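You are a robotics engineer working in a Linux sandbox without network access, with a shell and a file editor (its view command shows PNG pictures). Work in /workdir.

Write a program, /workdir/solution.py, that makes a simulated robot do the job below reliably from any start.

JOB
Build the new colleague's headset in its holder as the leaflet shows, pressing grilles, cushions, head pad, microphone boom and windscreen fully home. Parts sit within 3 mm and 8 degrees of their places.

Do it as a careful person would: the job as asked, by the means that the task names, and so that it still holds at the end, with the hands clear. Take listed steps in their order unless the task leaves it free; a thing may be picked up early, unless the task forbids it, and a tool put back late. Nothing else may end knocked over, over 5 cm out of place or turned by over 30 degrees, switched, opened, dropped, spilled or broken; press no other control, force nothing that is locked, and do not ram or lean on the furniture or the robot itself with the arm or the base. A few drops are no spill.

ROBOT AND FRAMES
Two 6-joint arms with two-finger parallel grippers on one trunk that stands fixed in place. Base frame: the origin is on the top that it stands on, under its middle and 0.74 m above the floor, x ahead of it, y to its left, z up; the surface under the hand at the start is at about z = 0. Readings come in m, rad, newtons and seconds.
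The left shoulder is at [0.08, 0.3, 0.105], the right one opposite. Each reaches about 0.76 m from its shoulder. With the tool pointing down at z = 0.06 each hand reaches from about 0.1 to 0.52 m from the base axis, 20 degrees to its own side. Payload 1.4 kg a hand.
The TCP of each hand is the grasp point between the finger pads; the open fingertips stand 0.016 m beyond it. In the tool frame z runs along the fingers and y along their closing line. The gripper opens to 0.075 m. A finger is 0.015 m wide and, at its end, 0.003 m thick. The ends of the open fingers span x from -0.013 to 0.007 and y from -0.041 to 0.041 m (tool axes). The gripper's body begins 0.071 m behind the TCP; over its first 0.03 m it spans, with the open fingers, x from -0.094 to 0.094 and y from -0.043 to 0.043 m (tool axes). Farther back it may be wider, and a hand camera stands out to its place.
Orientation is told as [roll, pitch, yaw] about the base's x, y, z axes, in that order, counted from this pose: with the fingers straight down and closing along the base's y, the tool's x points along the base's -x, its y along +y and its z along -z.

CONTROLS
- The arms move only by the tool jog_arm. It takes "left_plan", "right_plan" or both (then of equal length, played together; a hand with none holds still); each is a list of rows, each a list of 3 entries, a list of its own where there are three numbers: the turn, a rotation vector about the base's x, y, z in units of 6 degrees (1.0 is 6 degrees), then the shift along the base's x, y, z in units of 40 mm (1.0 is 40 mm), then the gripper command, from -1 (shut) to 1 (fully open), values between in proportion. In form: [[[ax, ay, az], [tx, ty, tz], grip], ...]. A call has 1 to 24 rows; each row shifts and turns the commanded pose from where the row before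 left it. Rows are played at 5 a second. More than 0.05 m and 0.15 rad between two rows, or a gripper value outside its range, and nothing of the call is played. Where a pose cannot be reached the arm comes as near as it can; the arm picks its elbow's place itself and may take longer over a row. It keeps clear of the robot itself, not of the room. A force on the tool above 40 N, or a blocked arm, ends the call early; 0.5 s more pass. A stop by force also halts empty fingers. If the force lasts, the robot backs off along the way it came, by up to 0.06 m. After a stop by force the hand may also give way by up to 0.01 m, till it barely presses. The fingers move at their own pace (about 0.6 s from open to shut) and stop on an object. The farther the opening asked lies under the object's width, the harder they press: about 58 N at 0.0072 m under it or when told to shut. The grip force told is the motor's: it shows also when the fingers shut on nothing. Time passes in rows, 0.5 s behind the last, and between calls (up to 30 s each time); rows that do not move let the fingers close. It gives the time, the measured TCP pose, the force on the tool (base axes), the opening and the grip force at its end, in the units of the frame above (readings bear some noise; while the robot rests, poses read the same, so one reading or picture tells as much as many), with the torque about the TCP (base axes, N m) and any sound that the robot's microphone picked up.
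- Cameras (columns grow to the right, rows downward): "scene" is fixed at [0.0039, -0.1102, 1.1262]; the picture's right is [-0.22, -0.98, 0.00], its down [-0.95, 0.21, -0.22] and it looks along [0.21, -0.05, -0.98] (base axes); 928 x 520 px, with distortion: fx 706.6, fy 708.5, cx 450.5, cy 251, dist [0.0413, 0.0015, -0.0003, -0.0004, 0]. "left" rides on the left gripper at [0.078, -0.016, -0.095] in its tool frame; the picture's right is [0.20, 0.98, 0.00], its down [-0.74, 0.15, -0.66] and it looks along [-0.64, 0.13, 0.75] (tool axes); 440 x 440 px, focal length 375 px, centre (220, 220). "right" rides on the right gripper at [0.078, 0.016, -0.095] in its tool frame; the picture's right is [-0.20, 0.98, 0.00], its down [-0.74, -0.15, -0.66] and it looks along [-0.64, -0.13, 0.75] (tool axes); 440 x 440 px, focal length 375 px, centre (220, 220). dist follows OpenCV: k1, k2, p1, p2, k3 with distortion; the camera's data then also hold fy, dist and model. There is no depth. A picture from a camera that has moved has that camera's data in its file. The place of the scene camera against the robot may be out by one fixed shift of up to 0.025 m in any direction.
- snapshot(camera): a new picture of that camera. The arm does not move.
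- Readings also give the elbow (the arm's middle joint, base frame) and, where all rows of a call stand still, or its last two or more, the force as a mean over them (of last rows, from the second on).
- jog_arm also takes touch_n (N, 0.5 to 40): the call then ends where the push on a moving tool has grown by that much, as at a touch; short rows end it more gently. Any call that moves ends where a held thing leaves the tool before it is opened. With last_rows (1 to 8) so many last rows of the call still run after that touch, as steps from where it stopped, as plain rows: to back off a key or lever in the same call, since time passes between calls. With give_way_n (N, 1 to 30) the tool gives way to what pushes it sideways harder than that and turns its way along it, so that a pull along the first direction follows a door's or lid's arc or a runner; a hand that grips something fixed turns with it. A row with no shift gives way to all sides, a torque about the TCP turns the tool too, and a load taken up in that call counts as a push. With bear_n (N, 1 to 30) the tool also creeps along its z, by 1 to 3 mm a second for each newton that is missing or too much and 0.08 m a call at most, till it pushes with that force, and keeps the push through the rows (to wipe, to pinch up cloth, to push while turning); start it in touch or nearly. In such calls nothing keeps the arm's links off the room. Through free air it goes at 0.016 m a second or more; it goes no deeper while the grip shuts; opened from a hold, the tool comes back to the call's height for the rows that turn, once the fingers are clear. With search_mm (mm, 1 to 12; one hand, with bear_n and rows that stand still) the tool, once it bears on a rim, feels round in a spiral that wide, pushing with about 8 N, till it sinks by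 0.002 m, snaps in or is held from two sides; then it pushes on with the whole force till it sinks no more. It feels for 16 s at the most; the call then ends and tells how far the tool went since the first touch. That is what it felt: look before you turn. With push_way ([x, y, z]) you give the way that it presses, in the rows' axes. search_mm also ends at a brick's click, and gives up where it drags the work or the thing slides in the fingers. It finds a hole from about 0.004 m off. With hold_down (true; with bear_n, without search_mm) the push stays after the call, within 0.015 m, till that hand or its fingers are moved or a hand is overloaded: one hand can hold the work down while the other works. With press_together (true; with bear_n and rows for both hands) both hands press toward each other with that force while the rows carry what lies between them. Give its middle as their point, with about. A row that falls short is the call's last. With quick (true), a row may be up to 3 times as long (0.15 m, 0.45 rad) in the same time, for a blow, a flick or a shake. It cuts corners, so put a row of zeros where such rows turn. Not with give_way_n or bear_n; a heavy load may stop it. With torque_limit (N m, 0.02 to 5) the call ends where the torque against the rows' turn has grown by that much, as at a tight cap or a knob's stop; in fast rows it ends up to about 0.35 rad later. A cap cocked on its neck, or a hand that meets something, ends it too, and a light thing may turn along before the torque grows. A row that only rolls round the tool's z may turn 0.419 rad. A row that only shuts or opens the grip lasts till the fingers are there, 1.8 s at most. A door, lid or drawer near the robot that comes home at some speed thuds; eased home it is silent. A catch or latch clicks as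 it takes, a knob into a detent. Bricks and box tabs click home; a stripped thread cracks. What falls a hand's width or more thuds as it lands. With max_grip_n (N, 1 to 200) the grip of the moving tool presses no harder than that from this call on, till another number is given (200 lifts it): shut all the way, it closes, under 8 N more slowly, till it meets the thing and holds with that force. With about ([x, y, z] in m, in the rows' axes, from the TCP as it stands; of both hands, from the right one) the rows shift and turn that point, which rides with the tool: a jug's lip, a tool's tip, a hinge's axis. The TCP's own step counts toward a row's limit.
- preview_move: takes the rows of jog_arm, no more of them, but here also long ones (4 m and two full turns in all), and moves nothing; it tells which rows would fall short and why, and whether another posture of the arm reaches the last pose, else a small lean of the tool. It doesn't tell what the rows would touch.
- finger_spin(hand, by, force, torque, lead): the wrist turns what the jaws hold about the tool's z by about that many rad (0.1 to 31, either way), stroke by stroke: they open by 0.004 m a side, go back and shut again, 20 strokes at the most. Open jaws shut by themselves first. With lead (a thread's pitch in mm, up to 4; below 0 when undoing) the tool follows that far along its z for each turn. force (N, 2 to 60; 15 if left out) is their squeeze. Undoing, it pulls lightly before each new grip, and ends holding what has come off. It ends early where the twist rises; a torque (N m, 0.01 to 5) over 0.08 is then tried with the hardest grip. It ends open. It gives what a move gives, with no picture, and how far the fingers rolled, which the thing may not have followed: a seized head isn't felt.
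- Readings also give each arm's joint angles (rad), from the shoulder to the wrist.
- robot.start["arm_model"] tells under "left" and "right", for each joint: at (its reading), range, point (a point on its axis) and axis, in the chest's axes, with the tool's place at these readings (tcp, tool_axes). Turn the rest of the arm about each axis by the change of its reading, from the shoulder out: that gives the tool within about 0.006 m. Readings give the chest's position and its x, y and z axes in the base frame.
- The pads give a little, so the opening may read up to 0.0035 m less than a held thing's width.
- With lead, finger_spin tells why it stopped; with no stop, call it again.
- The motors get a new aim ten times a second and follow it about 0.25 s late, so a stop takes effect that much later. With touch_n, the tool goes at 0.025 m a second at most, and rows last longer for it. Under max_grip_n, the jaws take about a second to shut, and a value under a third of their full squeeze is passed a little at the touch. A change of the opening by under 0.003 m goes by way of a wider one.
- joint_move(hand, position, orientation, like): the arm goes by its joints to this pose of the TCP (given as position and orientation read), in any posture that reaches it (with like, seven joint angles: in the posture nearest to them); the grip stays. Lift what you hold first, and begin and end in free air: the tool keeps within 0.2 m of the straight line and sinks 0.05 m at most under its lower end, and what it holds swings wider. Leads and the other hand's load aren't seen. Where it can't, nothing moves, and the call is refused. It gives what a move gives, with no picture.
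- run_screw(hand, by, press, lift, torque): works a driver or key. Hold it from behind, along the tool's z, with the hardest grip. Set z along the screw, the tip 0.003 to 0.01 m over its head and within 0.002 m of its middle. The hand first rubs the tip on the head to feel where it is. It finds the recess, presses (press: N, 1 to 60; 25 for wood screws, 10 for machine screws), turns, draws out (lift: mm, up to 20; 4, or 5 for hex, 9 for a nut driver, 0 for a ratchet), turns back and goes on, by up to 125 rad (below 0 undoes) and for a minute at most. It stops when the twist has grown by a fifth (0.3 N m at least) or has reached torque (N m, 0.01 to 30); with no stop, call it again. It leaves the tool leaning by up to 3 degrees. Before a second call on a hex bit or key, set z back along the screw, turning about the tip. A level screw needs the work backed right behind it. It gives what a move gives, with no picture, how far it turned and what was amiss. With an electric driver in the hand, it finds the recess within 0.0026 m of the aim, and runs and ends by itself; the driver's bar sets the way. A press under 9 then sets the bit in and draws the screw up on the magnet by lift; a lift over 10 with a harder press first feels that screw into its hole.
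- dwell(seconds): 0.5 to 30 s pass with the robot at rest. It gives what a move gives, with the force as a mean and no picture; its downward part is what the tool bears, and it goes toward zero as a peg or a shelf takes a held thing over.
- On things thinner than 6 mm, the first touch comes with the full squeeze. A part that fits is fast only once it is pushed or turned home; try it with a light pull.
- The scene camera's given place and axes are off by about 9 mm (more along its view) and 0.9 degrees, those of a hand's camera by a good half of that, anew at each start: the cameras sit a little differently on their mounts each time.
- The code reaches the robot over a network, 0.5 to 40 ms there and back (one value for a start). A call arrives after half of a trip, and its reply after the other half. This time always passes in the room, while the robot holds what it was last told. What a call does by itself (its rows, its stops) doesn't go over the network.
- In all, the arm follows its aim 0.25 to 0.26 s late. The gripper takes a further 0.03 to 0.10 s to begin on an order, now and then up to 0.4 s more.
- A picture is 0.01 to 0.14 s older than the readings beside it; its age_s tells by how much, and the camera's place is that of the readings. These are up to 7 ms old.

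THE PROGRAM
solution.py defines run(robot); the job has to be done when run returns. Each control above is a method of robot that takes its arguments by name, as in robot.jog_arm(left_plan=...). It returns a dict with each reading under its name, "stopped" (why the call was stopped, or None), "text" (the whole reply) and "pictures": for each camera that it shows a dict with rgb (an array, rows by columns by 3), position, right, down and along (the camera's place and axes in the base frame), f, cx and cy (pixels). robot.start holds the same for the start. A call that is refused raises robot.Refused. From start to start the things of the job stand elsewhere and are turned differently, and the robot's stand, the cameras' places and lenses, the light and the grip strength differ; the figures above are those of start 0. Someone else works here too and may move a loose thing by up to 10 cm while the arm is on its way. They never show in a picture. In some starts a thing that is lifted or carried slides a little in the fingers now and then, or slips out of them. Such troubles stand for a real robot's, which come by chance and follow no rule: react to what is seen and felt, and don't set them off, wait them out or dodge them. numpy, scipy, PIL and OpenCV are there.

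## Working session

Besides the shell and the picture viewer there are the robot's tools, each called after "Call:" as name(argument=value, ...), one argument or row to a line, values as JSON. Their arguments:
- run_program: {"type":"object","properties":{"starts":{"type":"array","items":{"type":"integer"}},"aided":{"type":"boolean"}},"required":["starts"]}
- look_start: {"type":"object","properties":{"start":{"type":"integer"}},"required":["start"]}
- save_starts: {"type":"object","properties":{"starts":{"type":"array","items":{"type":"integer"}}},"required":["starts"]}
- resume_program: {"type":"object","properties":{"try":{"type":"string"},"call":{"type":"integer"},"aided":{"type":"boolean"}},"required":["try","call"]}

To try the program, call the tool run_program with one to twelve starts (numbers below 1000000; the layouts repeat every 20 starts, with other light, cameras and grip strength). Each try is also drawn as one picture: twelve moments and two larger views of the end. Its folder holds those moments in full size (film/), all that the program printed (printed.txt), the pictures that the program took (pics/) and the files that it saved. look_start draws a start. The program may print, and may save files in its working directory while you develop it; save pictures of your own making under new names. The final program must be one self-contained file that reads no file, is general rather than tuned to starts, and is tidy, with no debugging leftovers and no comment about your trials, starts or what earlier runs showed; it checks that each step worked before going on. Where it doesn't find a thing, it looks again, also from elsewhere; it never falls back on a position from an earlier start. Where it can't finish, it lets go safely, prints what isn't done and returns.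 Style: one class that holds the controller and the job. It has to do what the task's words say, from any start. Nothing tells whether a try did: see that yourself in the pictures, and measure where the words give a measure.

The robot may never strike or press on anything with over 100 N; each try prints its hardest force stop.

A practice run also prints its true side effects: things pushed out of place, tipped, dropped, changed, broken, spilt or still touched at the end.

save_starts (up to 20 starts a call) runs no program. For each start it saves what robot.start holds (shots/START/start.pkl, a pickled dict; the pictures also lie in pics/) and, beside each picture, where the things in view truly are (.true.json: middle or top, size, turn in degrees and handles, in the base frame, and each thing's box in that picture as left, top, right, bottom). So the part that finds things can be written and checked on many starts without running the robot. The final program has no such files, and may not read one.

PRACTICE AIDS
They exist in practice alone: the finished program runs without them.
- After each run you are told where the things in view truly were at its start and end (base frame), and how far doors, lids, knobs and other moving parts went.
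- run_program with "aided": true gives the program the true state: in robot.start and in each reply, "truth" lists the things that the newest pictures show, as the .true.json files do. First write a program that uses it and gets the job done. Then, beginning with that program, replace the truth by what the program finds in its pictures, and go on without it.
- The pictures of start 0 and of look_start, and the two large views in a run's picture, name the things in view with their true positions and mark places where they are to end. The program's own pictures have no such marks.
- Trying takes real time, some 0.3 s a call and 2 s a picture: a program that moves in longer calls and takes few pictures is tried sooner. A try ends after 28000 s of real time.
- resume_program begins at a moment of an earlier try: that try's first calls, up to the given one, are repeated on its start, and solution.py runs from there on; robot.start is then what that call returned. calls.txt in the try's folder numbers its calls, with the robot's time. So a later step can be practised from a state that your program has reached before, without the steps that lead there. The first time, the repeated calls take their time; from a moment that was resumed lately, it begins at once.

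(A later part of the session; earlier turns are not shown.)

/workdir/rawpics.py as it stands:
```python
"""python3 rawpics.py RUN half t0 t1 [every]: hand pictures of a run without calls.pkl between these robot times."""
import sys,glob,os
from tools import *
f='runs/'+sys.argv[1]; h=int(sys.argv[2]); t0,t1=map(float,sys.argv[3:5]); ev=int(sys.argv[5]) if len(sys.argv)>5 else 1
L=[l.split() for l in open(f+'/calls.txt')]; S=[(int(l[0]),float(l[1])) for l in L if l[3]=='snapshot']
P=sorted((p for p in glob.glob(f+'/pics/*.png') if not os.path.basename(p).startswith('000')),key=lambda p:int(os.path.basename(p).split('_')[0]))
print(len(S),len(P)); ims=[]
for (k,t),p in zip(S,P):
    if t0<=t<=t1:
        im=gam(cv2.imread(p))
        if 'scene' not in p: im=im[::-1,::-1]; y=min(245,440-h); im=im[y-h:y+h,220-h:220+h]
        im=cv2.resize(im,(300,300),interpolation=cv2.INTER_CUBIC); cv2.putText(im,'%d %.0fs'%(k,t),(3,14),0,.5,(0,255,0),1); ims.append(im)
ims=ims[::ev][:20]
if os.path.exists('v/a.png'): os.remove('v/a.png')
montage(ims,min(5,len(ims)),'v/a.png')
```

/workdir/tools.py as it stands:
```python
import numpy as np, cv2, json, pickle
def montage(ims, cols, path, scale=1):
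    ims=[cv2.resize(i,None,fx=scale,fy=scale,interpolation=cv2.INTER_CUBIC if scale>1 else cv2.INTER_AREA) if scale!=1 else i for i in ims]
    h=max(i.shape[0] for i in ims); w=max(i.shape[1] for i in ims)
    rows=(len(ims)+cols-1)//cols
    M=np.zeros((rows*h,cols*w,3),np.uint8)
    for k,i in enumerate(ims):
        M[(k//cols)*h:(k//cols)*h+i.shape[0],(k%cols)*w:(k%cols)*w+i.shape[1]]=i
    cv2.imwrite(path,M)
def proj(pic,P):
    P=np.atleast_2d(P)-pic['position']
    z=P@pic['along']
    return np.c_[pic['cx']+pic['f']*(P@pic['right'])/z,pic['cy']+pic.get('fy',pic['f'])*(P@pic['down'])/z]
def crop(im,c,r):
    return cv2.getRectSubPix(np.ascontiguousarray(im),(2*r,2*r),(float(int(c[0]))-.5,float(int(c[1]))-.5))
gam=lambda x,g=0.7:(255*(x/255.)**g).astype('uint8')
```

```bash
cd /workdir; for r in runs/059_start*; do echo -n "$(basename $r):$(ls $r/pics/*scene.png | wc -l) [$(cat $r/printed.txt)] "; done; echo; python3 - <<'EOF'
import glob,os
f='runs/059_start116'
L=[l.split() for l in open(f+'/calls.txt')]; S=[(int(l[0]),float(l[1])) for l in L if l[3]=='snapshot']
P=sorted((p for p in glob.glob(f+'/pics/*.png') if not os.path.basename(p).startswith('000')),key=lambda p:int(os.path.basename(p).split('_')[0]))
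print([(k,t) for (k,t),p in zip(S,P) if 'scene' in p][:6])
EOF
python3 rawpics.py 059_start116 110 130 260 1; sed -n '/    def follow_drop/,/    def fetch/p;/    def look_around/,/    def radii/p;/    def grasp/,/    def release_width/p;/    def empty_hands/,/    def follow_drop/p' headset.py
```

```text
059_start113:3 [] 059_start115:32 [] 059_start116:115 [Stopped: no battery was found within reach. Not mounted: battery, speaker, speaker, grille, grille, cushion, cushion, head pad, microphone boom, windscreen] 059_start144:3 [] 
[(3, 8.1), (183, 271.1), (188, 279.3), (212, 326.9), (216, 329.9), (224, 347.3)]
266 266
    def look_around(self, point, span):
        """Views of a point from three sides, with the fingers well above what may lie there."""
        arm, views = self.arms[abs(self.radii(point) - 0.3).argmin()], []
        self.prepare(arm)
        arm.grip = OPEN
        radial = np.arctan2(*(point[:2] - arm.model.point[0, :2])[::-1])
        for roll in (0, -75, 75):
            yaws = radial + np.radians([-20, 0, 20]) + roll * DEG
            view = self.look_from(arm, *self.outlooks(arm, point, span, yaws, point[2] + 0.06))
            if view is None:
                continue
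            if len(outline(view, self.assembly(), inverse(view.camera) @ self.holder()).points) > 250:
                self.see_holder(arm, view)
            self.survey(view, arm)
            view.hidden |= self.arms_in(view, arm)
            views.append(view)
        return views

    def locate(self, kind, point, reach, views, guesses):
        """The separate poses within reach of a point at which these views show a part lying anyhow; the best first."""
        masked, solids, pitch = [], self.solids(frame=False), np.clip(kind.size[0] / 8, 0.003, 0.005)
        for view in views:
            T, known = inverse(view.camera) @ self.holder(), np.zeros_like(view.hidden)
            edges = pixels(view, carry(T, outline(view, PLATE_SHAPE + self.assembly(), T).points))
            known[tuple(np.int32(np.round(edges)).T[::-1])] = True
            view.edges = edge_map(view, grown(known, 2))
            masked.append(Record(**{**vars(view), "hidden": view.hidden | grown(known, 2)}))
        cells = box(*[np.arange(-reach, reach, pitch)] * 2, np.arange(0.005, 0.095, pitch)) + point * (1, 1, 0)
        borne = np.minimum(gaps(self.solids(), cells), cells[:, 2]) < kind.size[0] / 2 + 0.003
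        cells = coloured_cells(views, kind, cells[borne & (gaps(solids, cells) > 0.002)])
        fits, found = [], []
        for T in [T @ kind.core for T in guesses] + (rough_poses(views, kind, cells)[:8] if len(cells) else []):
            free = [self.blank_before(view, kind, T @ inverse(kind.core)) for view in masked]
            fits += [fit_in_views(free, kind, T @ flip @ inverse(kind.core)) for flip in attitudes(kind)[1]]
        for part in sorted(fits, key=lambda part: -part.score):
            separate = all(distance(part.pose, other.pose) > kind.size[0] for other in found)
            if separate and gaps(solids, (part.pose @ kind.core)[:3, 3]) > 0:
                found.append(part)
        return found

    def rummage(self, kind, T, reach):
        """Looks from several sides for parts that lie anyhow around T, and lists them anew. What seemed to lie flat
        there stays listed if these views tell nothing better."""
        point = (T @ kind.core)[:3, 3]
        views = self.look_around(point, 0.17 + 0.6 * reach)
        listed = self.nearby(kind, T, reach)
        self.strike_off(listed)
        found = [p for p in self.locate(kind, point, reach, views, [p.pose for p in listed][:4]) if p.score > 14]
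        for part in found:
            self.strike_off(self.nearby(kind, part.pose, 0.03))
            if lies_flat(kind, part.pose):
                part.pose = flat(*part.pose[:2, 3], heading(part.pose), kind.rest)
        found = found or [p for p in listed if p.sure and lies_flat(kind, p.pose)]
        self.loose += found
        return found

    # ------------------------------------------------------------ planning

    def radii(self, points):
    def grasp(self, arm, kind, grip, caught):
        """Comes down on the part at hand, guided by the camera, and shuts the fingers. Goes back up if that fails.
        caught: between which widths the fingers hold the part."""
        way, opening = upward(self.part() @ grip), arm.grip
        there = all(self.steer(arm, shifted(self.part() @ grip, height * way)) and self.see_part(arm, kind)
                    for height in (kind.size[2] + 0.01, 0.003))
        if there and lies_flat(kind, self.part()):
            there = self.feel_table(arm)
        there = there and self.steer(arm, self.part() @ grip)
        for tolerance in (0.0012, 0.0015, 0.0018, 0.0022, 0.003) if there else ():
            self.see_part(arm, kind)
            if self.trim(arm, self.part() @ grip, PADS, -UP, tolerance, 0.7 * tolerance):
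                break
        if not there or distance(self.tool(arm), self.part() @ grip) > 0.004:
            arm.barred.append(self.solve(arm, self.part() @ grip)[0])
            self.lift(arm)
            return False
        slip, arm.caught = step_between(inverse(grip), inverse(self.tool(arm)) @ self.part()), caught
        self.set_grip(arm, 0, max_grip_n=30)
        self.strike_off(self.nearby(kind, self.part(), 0.02))
        if not self.holds(arm):
            self.miss(kind, self.part()[:3, 3])
            self.let_go(arm, opening)
            return False
        arm.held, self.part_anchor = kind, nudge(inverse(grip), slip * (1, 0, 1, kind.round, 1, kind.round))
        self.forget(PART, spread((0.001, 0.0005, 0.0006), (0.015, 0.03, 0.03)))
        return True

    def release_width(self, arm):
    def empty_hands(self):
        for arm in self.arms:
            if arm.held is not None:
                self.put_down(arm, [*self.free_places(arm.held, arm, self.solids()), *self.tipped_places(arm)])

    def follow_drop(self, arm):
    def follow_drop(self, arm):
        """Draws a hand up from where its part left it, and looks for the part below and in the headset, if near."""
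        kind, arm.held, below = arm.held, None, flat(*(self.tool(arm) @ self.part())[:2, 3], 0, 0.03)
        self.lift(arm)
        self.dropped[kind.name] = below
        if not self.rummage(kind, below, 0.13):
            self.miss(kind, below[:3, 3])
            if distance(below, self.holder()) < 0.25:
                self.rummage(kind, self.holder() @ pose((0.04, 0, 0.03)), 0.13)

    def fetch(self, step, noise):
```

View /workdir/v/a.png

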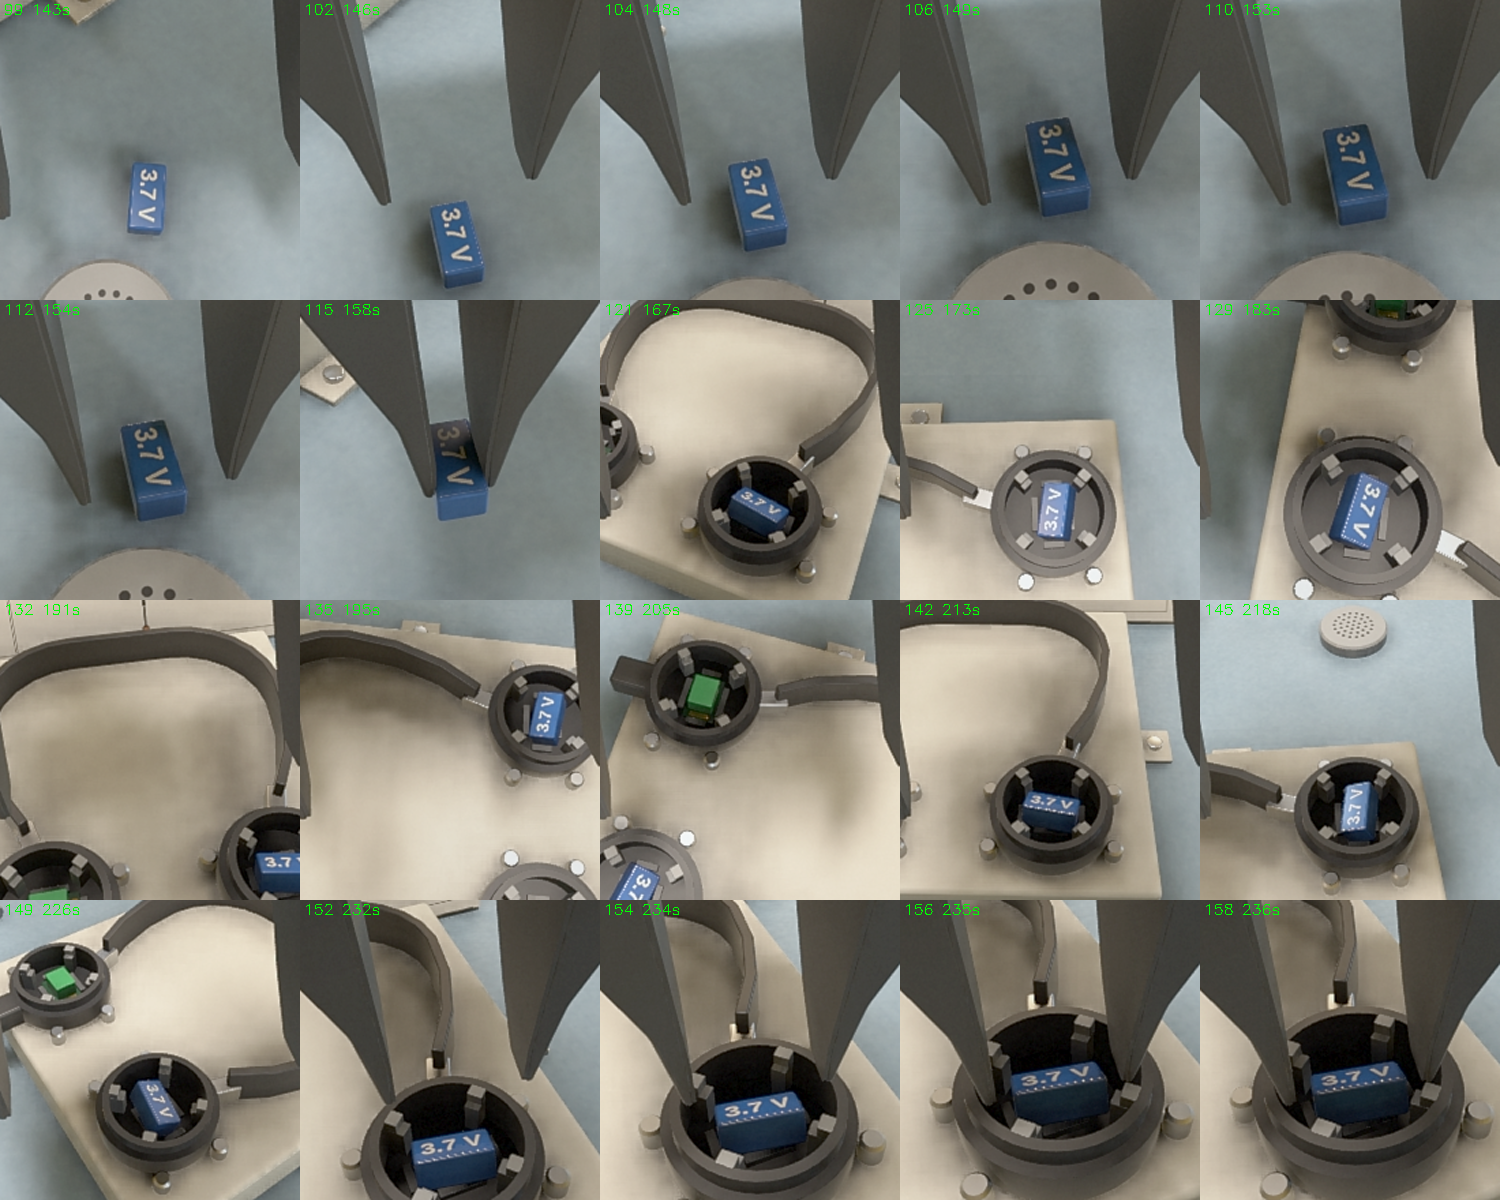

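```bash
cd /workdir && python3 rawpics.py 059_start116 130 236 330 1; awk '$2>226 && $2<272' runs/059_start116/calls.txt | tr '\n' ';'; echo; sed -n '/    def plan_salvage/,/    def see_part/p;/    def salvage/,/    def grasp/p;/    def release_width/,/    def empty_hands/p;/    def reach(/,/    def reach_seat/p;/    def rate/,/^$/p' headset.py; sed -n '/^def part_kind/,/^SPEAKER/p;/^def slant/,/^def build_step/p;/^def attitudes/,/^def rough/p' headset.py
```

```text
266 266
150 228.4 s preview_move;151 232.5 s jog_arm;152 232.5 s snapshot;153 233.7 s jog_arm;154 233.7 s snapshot;155 234.8 s jog_arm;156 234.8 s snapshot;157 235.8 s jog_arm;158 235.8 s snapshot;159 237.3 s jog_arm;160 237.3 s snapshot;161 238.9 s jog_arm;162 238.9 s snapshot;163 240.4 s jog_arm;164 240.4 s snapshot;165 242.0 s jog_arm;166 242.0 s snapshot;167 243.5 s jog_arm;168 245.1 s jog_arm;169 245.1 s preview_move;170 250.4 s jog_arm;171 250.4 s snapshot;172 251.4 s preview_move;173 256.8 s jog_arm;174 257.7 s jog_arm;175 257.7 s snapshot;176 258.2 s preview_move;177 261.9 s jog_arm;178 261.9 s snapshot;179 262.5 s preview_move;180 267.8 s jog_arm;181 269.1 s jog_arm;182 269.1 s snapshot;183 271.1 s snapshot;
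    def rate(self, arm, T, opening, solids, floor=0.001, load=None, margin=0.0):
        """The cost of tool poses: low where joints and hand have room, infinite where they can't be taken.
        margin: the room that must be left in any case."""
        q, play = self.solve(arm, T.reshape(-1, 4, 4))
        cost, ok = np.full(len(q), np.inf), play > 0.04
        if ok.any():
            room, height = self.clearance(arm, q[ok], opening, solids, floor, load)
            room -= margin
            crowded = np.clip(1 - room / 0.012, 0, 1) ** 2 + 0.5 * np.clip(1 - play[ok] / 0.2, 0, 1) ** 2
            cost[ok] = np.where((room > 0.001) & (height > 0), crowded, np.inf)
        failed = sum(np.exp(-np.square((q - posture) / 0.2).sum(1)) for posture in arm.barred)
        return (cost + np.where(failed < 1.3, failed, np.inf)).reshape(T.shape[:-2])

    def reach(self, arm, kind, T, opening, solids, back=0.04 * UP, grips=None, lean=np.pi / 2):
        """By grip and spin: the cost of having the fingers at a part that stands at T, a step back, and drawn out."""
        tools = T @ kind.spins @ (kind.grips if grips is None else grips)[:, None]
        upright, cramped = -tools[..., 2, 2], self.solve(arm, shifted(tools, 0.03 * upward(tools)))[1] < 0.03
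        cost = self.rate(arm, tools, opening, solids, 0.002) + self.rate(arm, shifted(tools, back), opening, solids)
        cost += 0.5 * cramped + 0.05 * self.effort(arm, tools)
        return cost + np.where(upright > np.cos(lean), 4 - 4 * upright, np.inf)

    def reach_seat(self, arm, step, grips=None):
    def plan_salvage(self, part):
        """The cheapest way to take a part that lies anyhow. The fingers may graze the headset's frame."""
        solids, plans = self.solids(part, frame=False), []
        for width, grips, strain in grips_anyhow(part.kind, part.pose):
            tools = part.pose @ grips
            for arm, radius in zip(self.arms, self.radii(part.pose[:3, 3])):
                for play in (0.014, 0.007):
                    opening = min(width + play, OPEN)
                    balls = np.vstack(hand_balls(arm.side, opening))
                    room = gaps(FRAME_SOLIDS, carry(inverse(self.holder()) @ tools, balls[:, :3])) - balls[:, 3]
                    cost = (strain + np.maximum(1 - room.min(1) / 0.002, 0) ** 2 - 60 * play + 3 * max(radius - 0.4, 0)
                            + self.rate(arm, tools, opening, solids) + self.random.uniform(0, 0.2)
                            + self.rate(arm, shifted(tools, part.kind.hover), opening, solids))
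                    grip = grips[cost.argmin()]
                    plans.append(Record(cost=cost.min(), arm=arm, grip=grip, width=width, opening=opening))
        return min(plans, key=lambda plan: plan.cost, default=Record(cost=np.inf))

    def tipped_places(self, arm):
        """Poses on the bare table that the held part can take with the hand aslant, the most upright first.
        Where it stays tipped, a hand should be able to take it again aslant the other way."""
        kind, solids, opening = arm.held, self.solids(), self.release_width(arm)
        yaws, tilts = spun(2, np.radians(ANY_TURN[::3]))[:, None], np.radians(np.arange(-70, 71, 5))
        parts = yaws @ spun(1, tilts) @ DOWN @ self.part()
        lowest = carry(parts, kind.hull)[..., 2:].min(-2)
        parts = shifted(parts, -(parts @ kind.middle)[..., :3, 3] * (1, 1, 0) - lowest * UP)
        spots = np.unique(self.free_places(kind, arm, solids)[:, :3, 3] * (1, 1, 0), axis=0)
        parts = shifted(parts, spots[:, None, None])
        regrips = shifted(yaws @ spun(1, np.radians([40, -40])) @ DOWN, spots[:, None, None] + 0.03 * UP)
        onward = np.minimum(*[np.minimum(self.rate(hand, regrips, opening, solids), 3) for hand in self.arms])
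        cost = self.rate(arm, shifted(parts @ inverse(self.part()), 0.002 * UP), opening, solids, 0.002)
        cost += 3 * slant(kind, parts) + 15 * np.maximum(0.1 - gaps(solids, parts[..., :3, 3]), 0)
        cost += (slant(kind, parts) > 0.4) * onward[..., 1 * (tilts > 0)]
        return parts.reshape(-1, 4, 4)[cost.argsort(None)[:10]]

    # ------------------------------------------------------------ handling parts

    def see_part(self, arm, kind):
    def salvage(self, part):
        """Takes a part that lies askew or on the holder, and sets it on the table as upright as the hand can."""
        kind, plan = part.kind, self.plan_salvage(part)
        self.tried.append(part.pose)
        if not np.isfinite(plan.cost):
            return
        arm = plan.arm
        self.prepare(arm)
        if not self.hover(arm, shifted(part.pose @ plan.grip, kind.hover), plan.opening):
            return
        self.part_anchor = part.pose
        self.forget(PART, spread(0.003, 0.05))
        if self.see_part(arm, kind) and self.grasp(arm, kind, plan.grip, (0.6 * plan.width, plan.width + 0.003)):
            if self.back_off(arm, UP):
                self.lift(arm)
                self.see_held(arm, self.look(arm))
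                self.put_down(arm, self.tipped_places(arm))
                return
            self.let_go(arm, plan.opening)
        self.strike_off(self.nearby(kind, self.part(), 0.02))
        self.miss(kind, part.pose[:3, 3])

    def grasp(self, arm, kind, grip, caught):
    def release_width(self, arm):
        return min(self.width(arm) + 0.023, OPEN)

    def let_go(self, arm, opening):
        arm.held = None
        self.set_grip(arm, opening)
        self.lift(arm)

    def put_down(self, arm, places):
        """Sets the held part down on the table, at the first of these places that it gets to."""
        kind, opening = arm.held, self.release_width(arm)
        for T in places:
            grips = inverse(self.part())[None]
            cost = self.reach(arm, kind, shifted(T, 0.005 * UP), opening, self.solids(), grips=grips)[0]
            T = T @ kind.spins[cost.argmin()]
            if np.isfinite(cost.min()) and self.travel(arm, shifted(T @ inverse(self.part()), 0.035 * UP)):
                self.see_held(arm, self.look(arm))
                self.steer(arm, shifted(T @ inverse(self.part()), 0.004 * UP))
                self.press(arm, T @ inverse(self.part()), self.part()[:3, 3], -2 * UP)
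                self.relax(arm)
                place = flat(*(self.tool(arm) @ self.part())[:2, 3], heading(T), kind.rest)
                self.loose.append(Record(kind=kind, pose=place, score=1.0, sure=lies_flat(kind, T)))
                self.let_go(arm, opening)
                return
        raise RuntimeError(f"the {kind.name} can't be set down")

    def empty_hands(self):
def part_kind(name, size, shape, marks, pinch, width, yaws=(0,), spins=(0,), sides=(0,), lying=False):
    """A kind of part. Its frame lies at the middle of its foot, or on its axis (x) where it lies on its side.
    marks: the colours that give it away; pinch: where the fingers' ends take it; width: how wide it is there;
    yaws: the turns that look different; spins: the turns about its axis that change nothing;
    sides: the turns of the hand from which it may be taken."""
    size = np.array(size) * MM
    raised = np.outer(4 * np.cos(TILTS) + 6 * abs(np.sin(TILTS)) - 4, UP)
    grips = pose((pinch + raised) * MM) @ spun(2, np.radians(sides))[:, None] @ spun(1, -TILTS) @ DOWN @ pose(-PADS)
    return Record(name=name, size=size, shape=shape, marks=marks, grips=grips.reshape(-1, 4, 4), width=width * MM,
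                  caught=np.array([width - 5, width + 1.5]) * MM, wide=min(width + 22, 75) * MM,
                  ajar=(1.12 * width + 1.1) * MM, pinch=np.array(pinch) * MM, hull=np.vstack([p.points for p in shape]),
                  yaws=np.radians(yaws), spins=spun(0 if lying else 2, np.radians(spins)), lying=lying,
                  round=size[0] == size[1], rest=size[2] / 2 * lying, nose=size * (lying / 2, 0, 0),
                  middle=pose((0, 0, size[2] / 2 * (not lying))), hover=(size[2] + 0.03) * UP,
                  core=pose((pinch[0] * MM, 0, 0) if lying else (0, 0, size[2] / 2)))


ANY_TURN, HALF_TURN, ANY_ROLL = range(0, 360, 10), (0, 180), range(-60, 61, 10)
BOARD = part_kind(
    "radio board", (24, 16, 11),
    [piece(box((-12, 12), (-8, 8), (0, 2)), "green", 1),
     piece(box((-7.35, 7.35), (-5.75, 5.75), (2, 10.6)), "green", 1),
     piece(box((-7.35, 7.35), (-5.75, 5.75), (10.6,)), "light", 2, (UP, 0.1)),
     piece(box((-12, 12), (-8, 8), (0,)), "any", 2, (-UP, 0.1))],
    [("green", ring(4, 8)), ("table", ring(24))], (-2, 0, 10), 12, range(0, 180, 20), HALF_TURN)
BATTERY = part_kind(
    "battery", (25, 13, 11), [piece(rounded_box((-12.5, 12.5), (-6.5, 6.5), (0, 11), 1.5), "blue", 1)],
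    [("blue", ring(4, 7)), ("table", ring(24))], (-2, 0, 10), 13, range(0, 180, 20), HALF_TURN)
SPEAKER = part_kind(
def slant(kind, T):
    """By how much a part at T is tipped from the way it should lie."""
    return np.arccos(np.clip(np.hypot(T[..., 0, 0], T[..., 1, 0]) if kind.lying else T[..., 2, 2], -1, 1))


def lies_flat(kind, T):
    return slant(kind, T) < 0.2 and abs(T[2, 3] - kind.rest) < 0.008


def grips_anyhow(kind, T):
    """For each way in which the fingers may close on a part that lies anyhow at T: its width, the grips and their cost,
    which is low for a deep, upright grip from which the hand can turn the part right."""
    ways = np.roll(ring(1, count=24), int(kind.lying), 1) if kind.round or kind.lying else np.r_[np.eye(3), -np.eye(3)]
    heights, tilts = np.arange(0, 0.007, 0.002), np.radians(np.arange(-48, 49, 6))
    for way in ways[abs(ways @ T[2, :3]) < 0.6]:
        x, y, z = T[:3, :3] @ way
        level = pose((T @ kind.core)[:3, 3]) @ spun(2, np.arctan2(-x, y)) @ spun(0, np.arcsin(z))
        tools = level @ pose(np.outer(heights, UP))[:, None] @ spun(1, tilts) @ DOWN @ pose(-PADS)
        after = slant(kind, spun(1, tilts)[:, None, None] @ DOWN @ inverse(tools) @ T).min(0)
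        cost = 2 * after + 1 + tools[..., 2, 2] + 50 * heights[:, None] + abs(z)
        width = kind.width if kind.round or kind.lying else kind.size @ abs(way)
        yield width, (inverse(T) @ tools).reshape(-1, 4, 4), cost.ravel()


def build_step(kind, place, stroke, forces, poke=None, yaw=0, way=-UP, lean=45, leeway=20, wobble=0):
def attitudes(kind):
    """Turns about a part's core: those that give its outline all its looks, and those that hardly change these."""
    pitch, flips = min(15, 0.5 / kind.size[0]), spun(1, np.radians(HALF_TURN))
    axes = []
    for rise in np.radians(np.arange(0, 91, pitch)):
        span = 360 if rise else 180
        yaws = np.linspace(0, span * DEG, 1 + int(span * np.cos(rise) / pitch), endpoint=False)
        axes.append(spun(2, yaws) @ spun(1, -rise))
    axes = np.vstack(axes)
    if kind.lying:
        return (axes[:, None] @ flips).reshape(-1, 4, 4), flips
    if kind.round:
        return axes @ spun(1, np.pi / 2), (flips[:, None] @ spun(2, kind.yaws)).reshape(-1, 4, 4)
    return ((axes[:, None] @ spun(0, np.radians([0, 30, 60]))).reshape(-1, 4, 4),
            (flips[:, None] @ spun(0, np.radians([0, 90, 180, 270]))).reshape(-1, 4, 4))


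def rough_poses(views, kind, cells):
```

View /workdir/v/a.png

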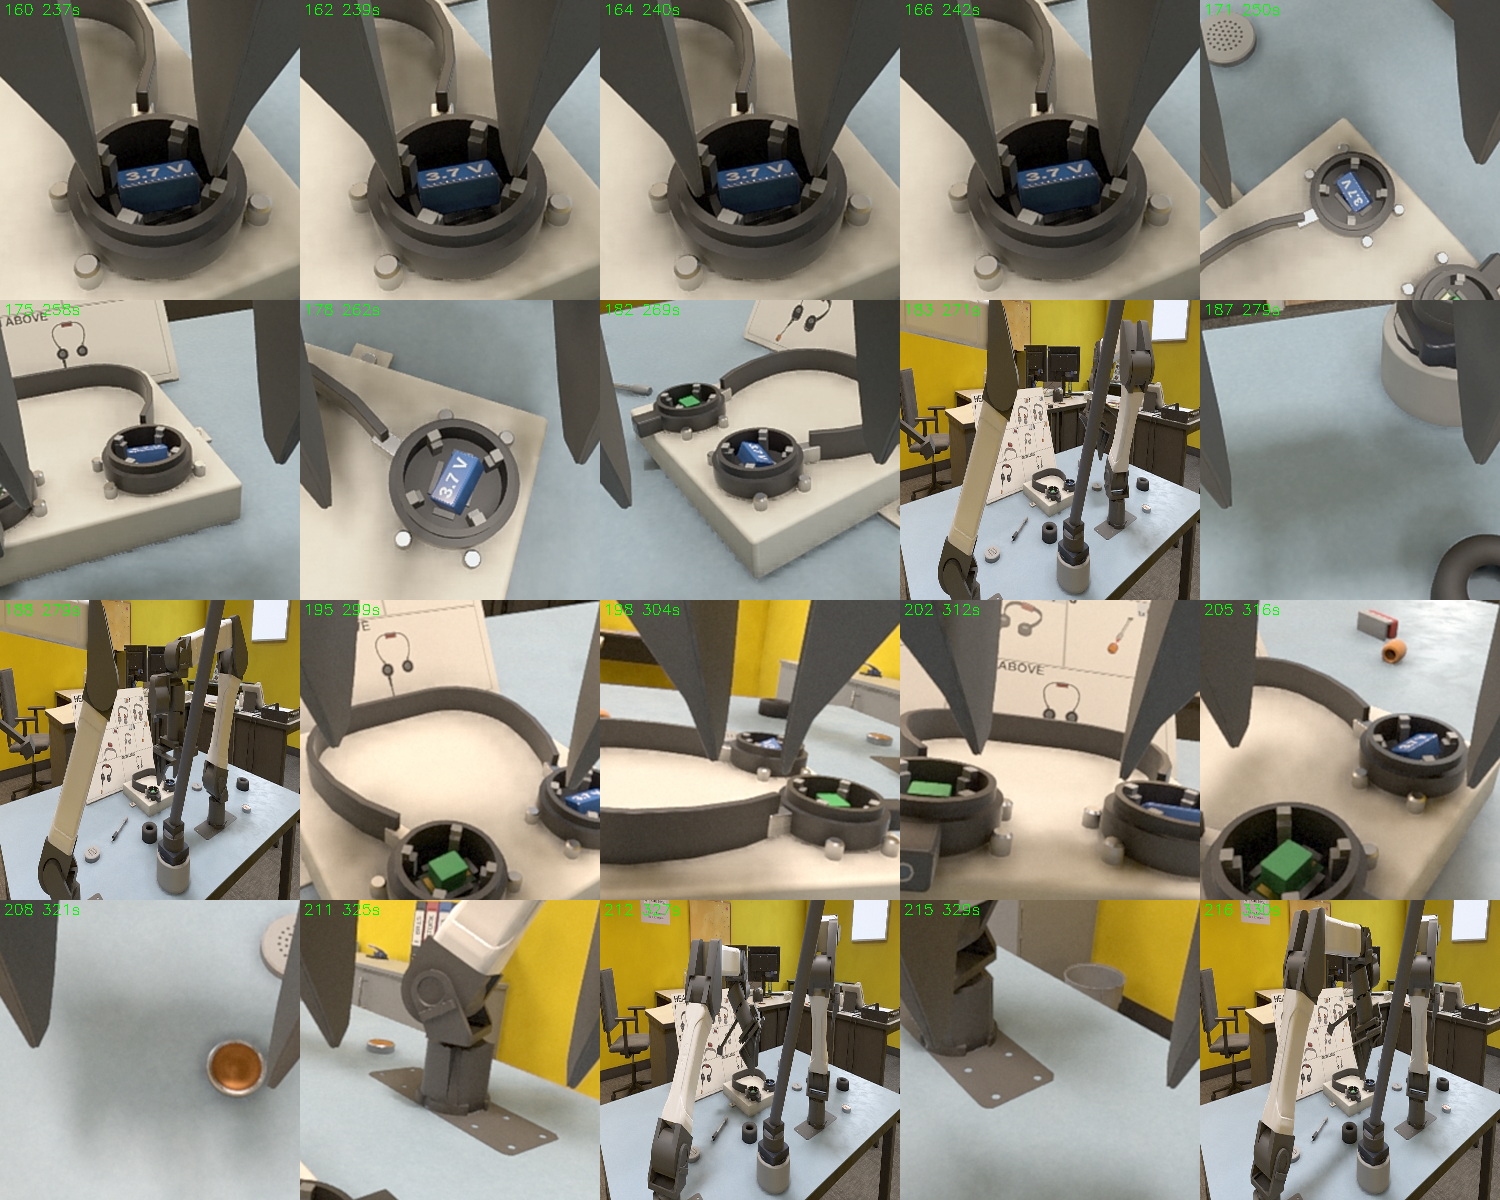

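```bash
cd /workdir; sed -n '/^FRAME_SOLIDS/,/^$/p;/^def cup_shape/,/^def grille_shape/p;/^def hand_balls/,/^def link_balls/p;/^def solid(/,/^def part_solid/p' headset.py; grep -n "self.dropped" headset.py; sed -n '/^def go/,$p' devrun.py; grep -n "^STEPS" -A6 headset.py
```

```text
def cup_shape(side, depth):
    """A cup; depth counts the parts in it, which hide more and more of it."""
    shape = [piece(lathe([(28.8, 30), (28.8, 44.3)]), "dark", 2), piece(lathe([(25.5, 44), (25.5, 50)]), "dark", 2)]
    if depth < 3:
        shape += [piece(lathe([(25.5, 50)]), "light", 3), piece(lathe([(22.3, 50)]), "dark", 4)]
        for T in spun(2, np.arange(45, 360, 90) * DEG):
            shape += [piece(carry(T, box((18.4, 22.6), (-2.6, 2.6), (50,))), "light", 7),
                      piece(carry(T, box((15.9, 18.4), (-2.6, 2.6), (46,))), "light", 6)]
    if depth < 2:
        x, y = (8.4, 12.4) if side > 0 else (6.9, 12.9)
        for k in (-1, 1):
            shape += [piece(box((k * x, k * (x + 3)), (-8, 8), (36.9,)), "light", 5, ((.3 * k, 0, .95), 0.8)),
                      piece(box((-5, 5), (k * y, k * (y + 3)), (36.9,)), "light", 5, ((0, .3 * k, .95), 0.8))]
        shape.append(piece(ring(3, 34.2, count=16), "green" if side > 0 else "blue", 5, (UP, 0.7)))
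    return placed(shape, pose((0, side * CUP * MM, 0)))


# The cups' walls in segments, to tell which of them stand between a camera and a part.
CUP_WALLS = [piece(carry(T, box(xs, ys, (40, 50))), None, 1) for side in (-1, 1)
             for xs, ys, first, pitch in (((22.3, 25.5), (-4.5, 4.5), 0, 20), ((17.5, 22.6), (-2.6, 2.6), 45, 90))
             for T in flat(0, side * CUP, np.arange(first, 360, pitch) * DEG)]


def grille_shape():
def solid(T, size, rounding=0.0):
    """A box around T whose upright edges are rounded."""
    return Record(back=inverse(T), half=np.array(size) / 2 - (rounding, rounding, 0), rounding=rounding)


TRUNK = [solid(pose(), (0.11, 0.11, 0.16), 0.055), solid(pose((-0.04, 0, 0.3)), (0.14, 0.07, 0.5))]
FOOT_PLATE = np.array([80, 205, 6])

# The headset's frame in detail, in the holder's frame: walls, posts and floors of the cups, the socket and the band.
FRAME_SOLIDS = [solid(T @ pose((x * MM, 0, 0)), np.multiply(size, MM), rounding * MM) for side in (-1, 1)
FRAME_SOLIDS = [solid(T @ pose((x * MM, 0, 0)), np.multiply(size, MM), rounding * MM) for side in (-1, 1)
                for x, size, rounding, angles in ((23.9, (3.2, 9, 100), 0, range(0, 360, 20)),
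                for x, size, rounding, angles in ((23.9, (3.2, 9, 100), 0, range(0, 360, 20)),
                                                  (0, (66, 66, 74), 33, [0]),
                                                  (0, (66, 66, 74), 33, [0]),
                                                  (27, (3.6, 10, 88), 0, range(0, 360, 20)),
                                                  (27, (3.6, 10, 88), 0, range(0, 360, 20)),
                                                  (20, (5, 5, 100), 0, range(45, 360, 90)))
                                                  (20, (5, 5, 100), 0, range(45, 360, 90)))
                for T in flat(0, side * CUP * MM, np.radians(angles))]
                for T in flat(0, side * CUP * MM, np.radians(angles))]
FRAME_SOLIDS += [solid(pose((-0.036, CUP * MM, 0)), (0.022, 0.015, 0.087))]
FRAME_SOLIDS += [solid(pose((-0.036, CUP * MM, 0)), (0.022, 0.015, 0.087))]
FRAME_SOLIDS += [solid(flat(*(a + b) / 2, np.arctan2(*(b - a)[::-1])), (np.linalg.norm(b - a), 0.005, 0.103))
FRAME_SOLIDS += [solid(flat(*(a + b) / 2, np.arctan2(*(b - a)[::-1])), (np.linalg.norm(b - a), 0.005, 0.103))
                 for a, b in zip(BAND * MM, BAND[1:] * MM)]
                 for a, b in zip(BAND * MM, BAND[1:] * MM)]



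def part_solid(kind, T):
def hand_balls(side, opening):
    """Balls (x, y, z, radius) in the tool's frame: those of the fingers, and those of the rest of the hand."""
    rows = ((4.5, -4.5, 2, 14.5, 1.5), (4.5, -10, 3, 9, 2), (4, -15, 4, 3, 2.4), (3.5, -20, 4, -4, 2.8),
            (3, -25, 5, -11, 3.4), (2, -31, 4, -18, 4.6), (2, -36, 5, -26, 6), (1, -45, 4, -35, 8),
            (0, -56, 4, -45, 10))
    finger = np.array([(x, radius + opening / 2 / MM, z, radius) for front, back, count, z, thick in rows
                       for x, radius in np.linspace((front, thick), (back, max(1.5, thick / 2)), count)]) * MM
    body = [(x, y, -78, 22) for x in (-78, -44, -10) for y in (-24, 24)]
    body += [(78, 16 * side, -95, 27), (35, 8 * side, -112, 14), (-44, 0, -120, 40), (-44, 0, -165, 40)]
    return np.r_[finger, finger * (1, -1, 1, 1)], np.array(body) * MM


def link_balls(points):
850:        self.loose, self.mounted, self.tried, self.dropped = [], [], [], {}
1379:            if kind.name in self.dropped:
1381:                    score = 0.3 * np.exp(-distance(T, self.dropped[kind.name]) / 0.15)
1458:                if kind.name in self.dropped and not any(p.sure for p in self.nearby(kind, hint.pose, 0.04)):
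1861:        self.dropped[kind.name] = below
1870:        if kind.name in self.dropped:
def go(robot,job,**more):
    import headset as H
    R=Recorder(robot); T=traced(H,R,open('trace.txt','w')); t=time.process_time()
    try: job(T(R))
    except RuntimeError as e: print('ERR',e)
    finally: R.save(); print('cpu %.0f'%(time.process_time()-t))

def dump(b,name,say=True):
    """Saves the builder's state for resume_program (call number = len(calls)+base)."""
    import headset as H
    class P(pickle.Pickler):
        def persistent_id(s,o):
            for i,k in enumerate(H.KINDS):
                if o is k: return ('k',i)
            for i,k in enumerate(H.STEPS):
                if o is k: return ('s',i)
    P(open(name+'.state','wb')).dump({k:v for k,v in vars(b).items() if k not in ('robot','mount','salvage','get_bearings','carry_out')}); b.log('STATE',name)
    if say: print('state',name,'at call',len(b.robot.calls))
def restore(b,path):
    import headset as H
    class U(pickle.Unpickler):
        def persistent_load(s,p): return (H.KINDS if p[0]=='k' else H.STEPS)[p[1]]
    vars(b).update(U(open(path,'rb')).load())
def truth(b,name,near=None):
    """True place of the named thing in the newest pictures of an aided run."""
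    for n,k,r in b.robot.calls[::-1]:
        if n=='snapshot' and 'truth' in r:
            t=[t for t in r['truth'] if t['name']==name]
            return t
379:STEPS = [build_step(BOARD, (0, CUP, 34), 3, GENTLY, yaw=90, lean=12, leeway=3),
380-         build_step(BATTERY, (0, -CUP, 34), 3, GENTLY, yaw=90, lean=12, leeway=3),
381-         *[build_step(SPEAKER, (0, y, 46), 4, GENTLY, lean=26) for y in (CUP, -CUP)],
382-         *[build_step(GRILLE, (0, y, 50), 7, FIRMLY, (0, 0, 10, 6)) for y in (CUP, -CUP)],
383-         *[build_step(CUSHION, (0, y, 44.3), 16, FIRMLY, (0, 0, 26, 42)) for y in (CUP, -CUP)],
384-         build_step(PAD, (147.2, 0, 32), 19.5, FIRMLY, (0, 5, 24, 4), yaw=-90),
385-         build_step(BOOM, (-97.2, CUP, 37), 13.5, FIRMLY, (-71, 0, -4, 2), way=(1, 0, 0), lean=62),
```

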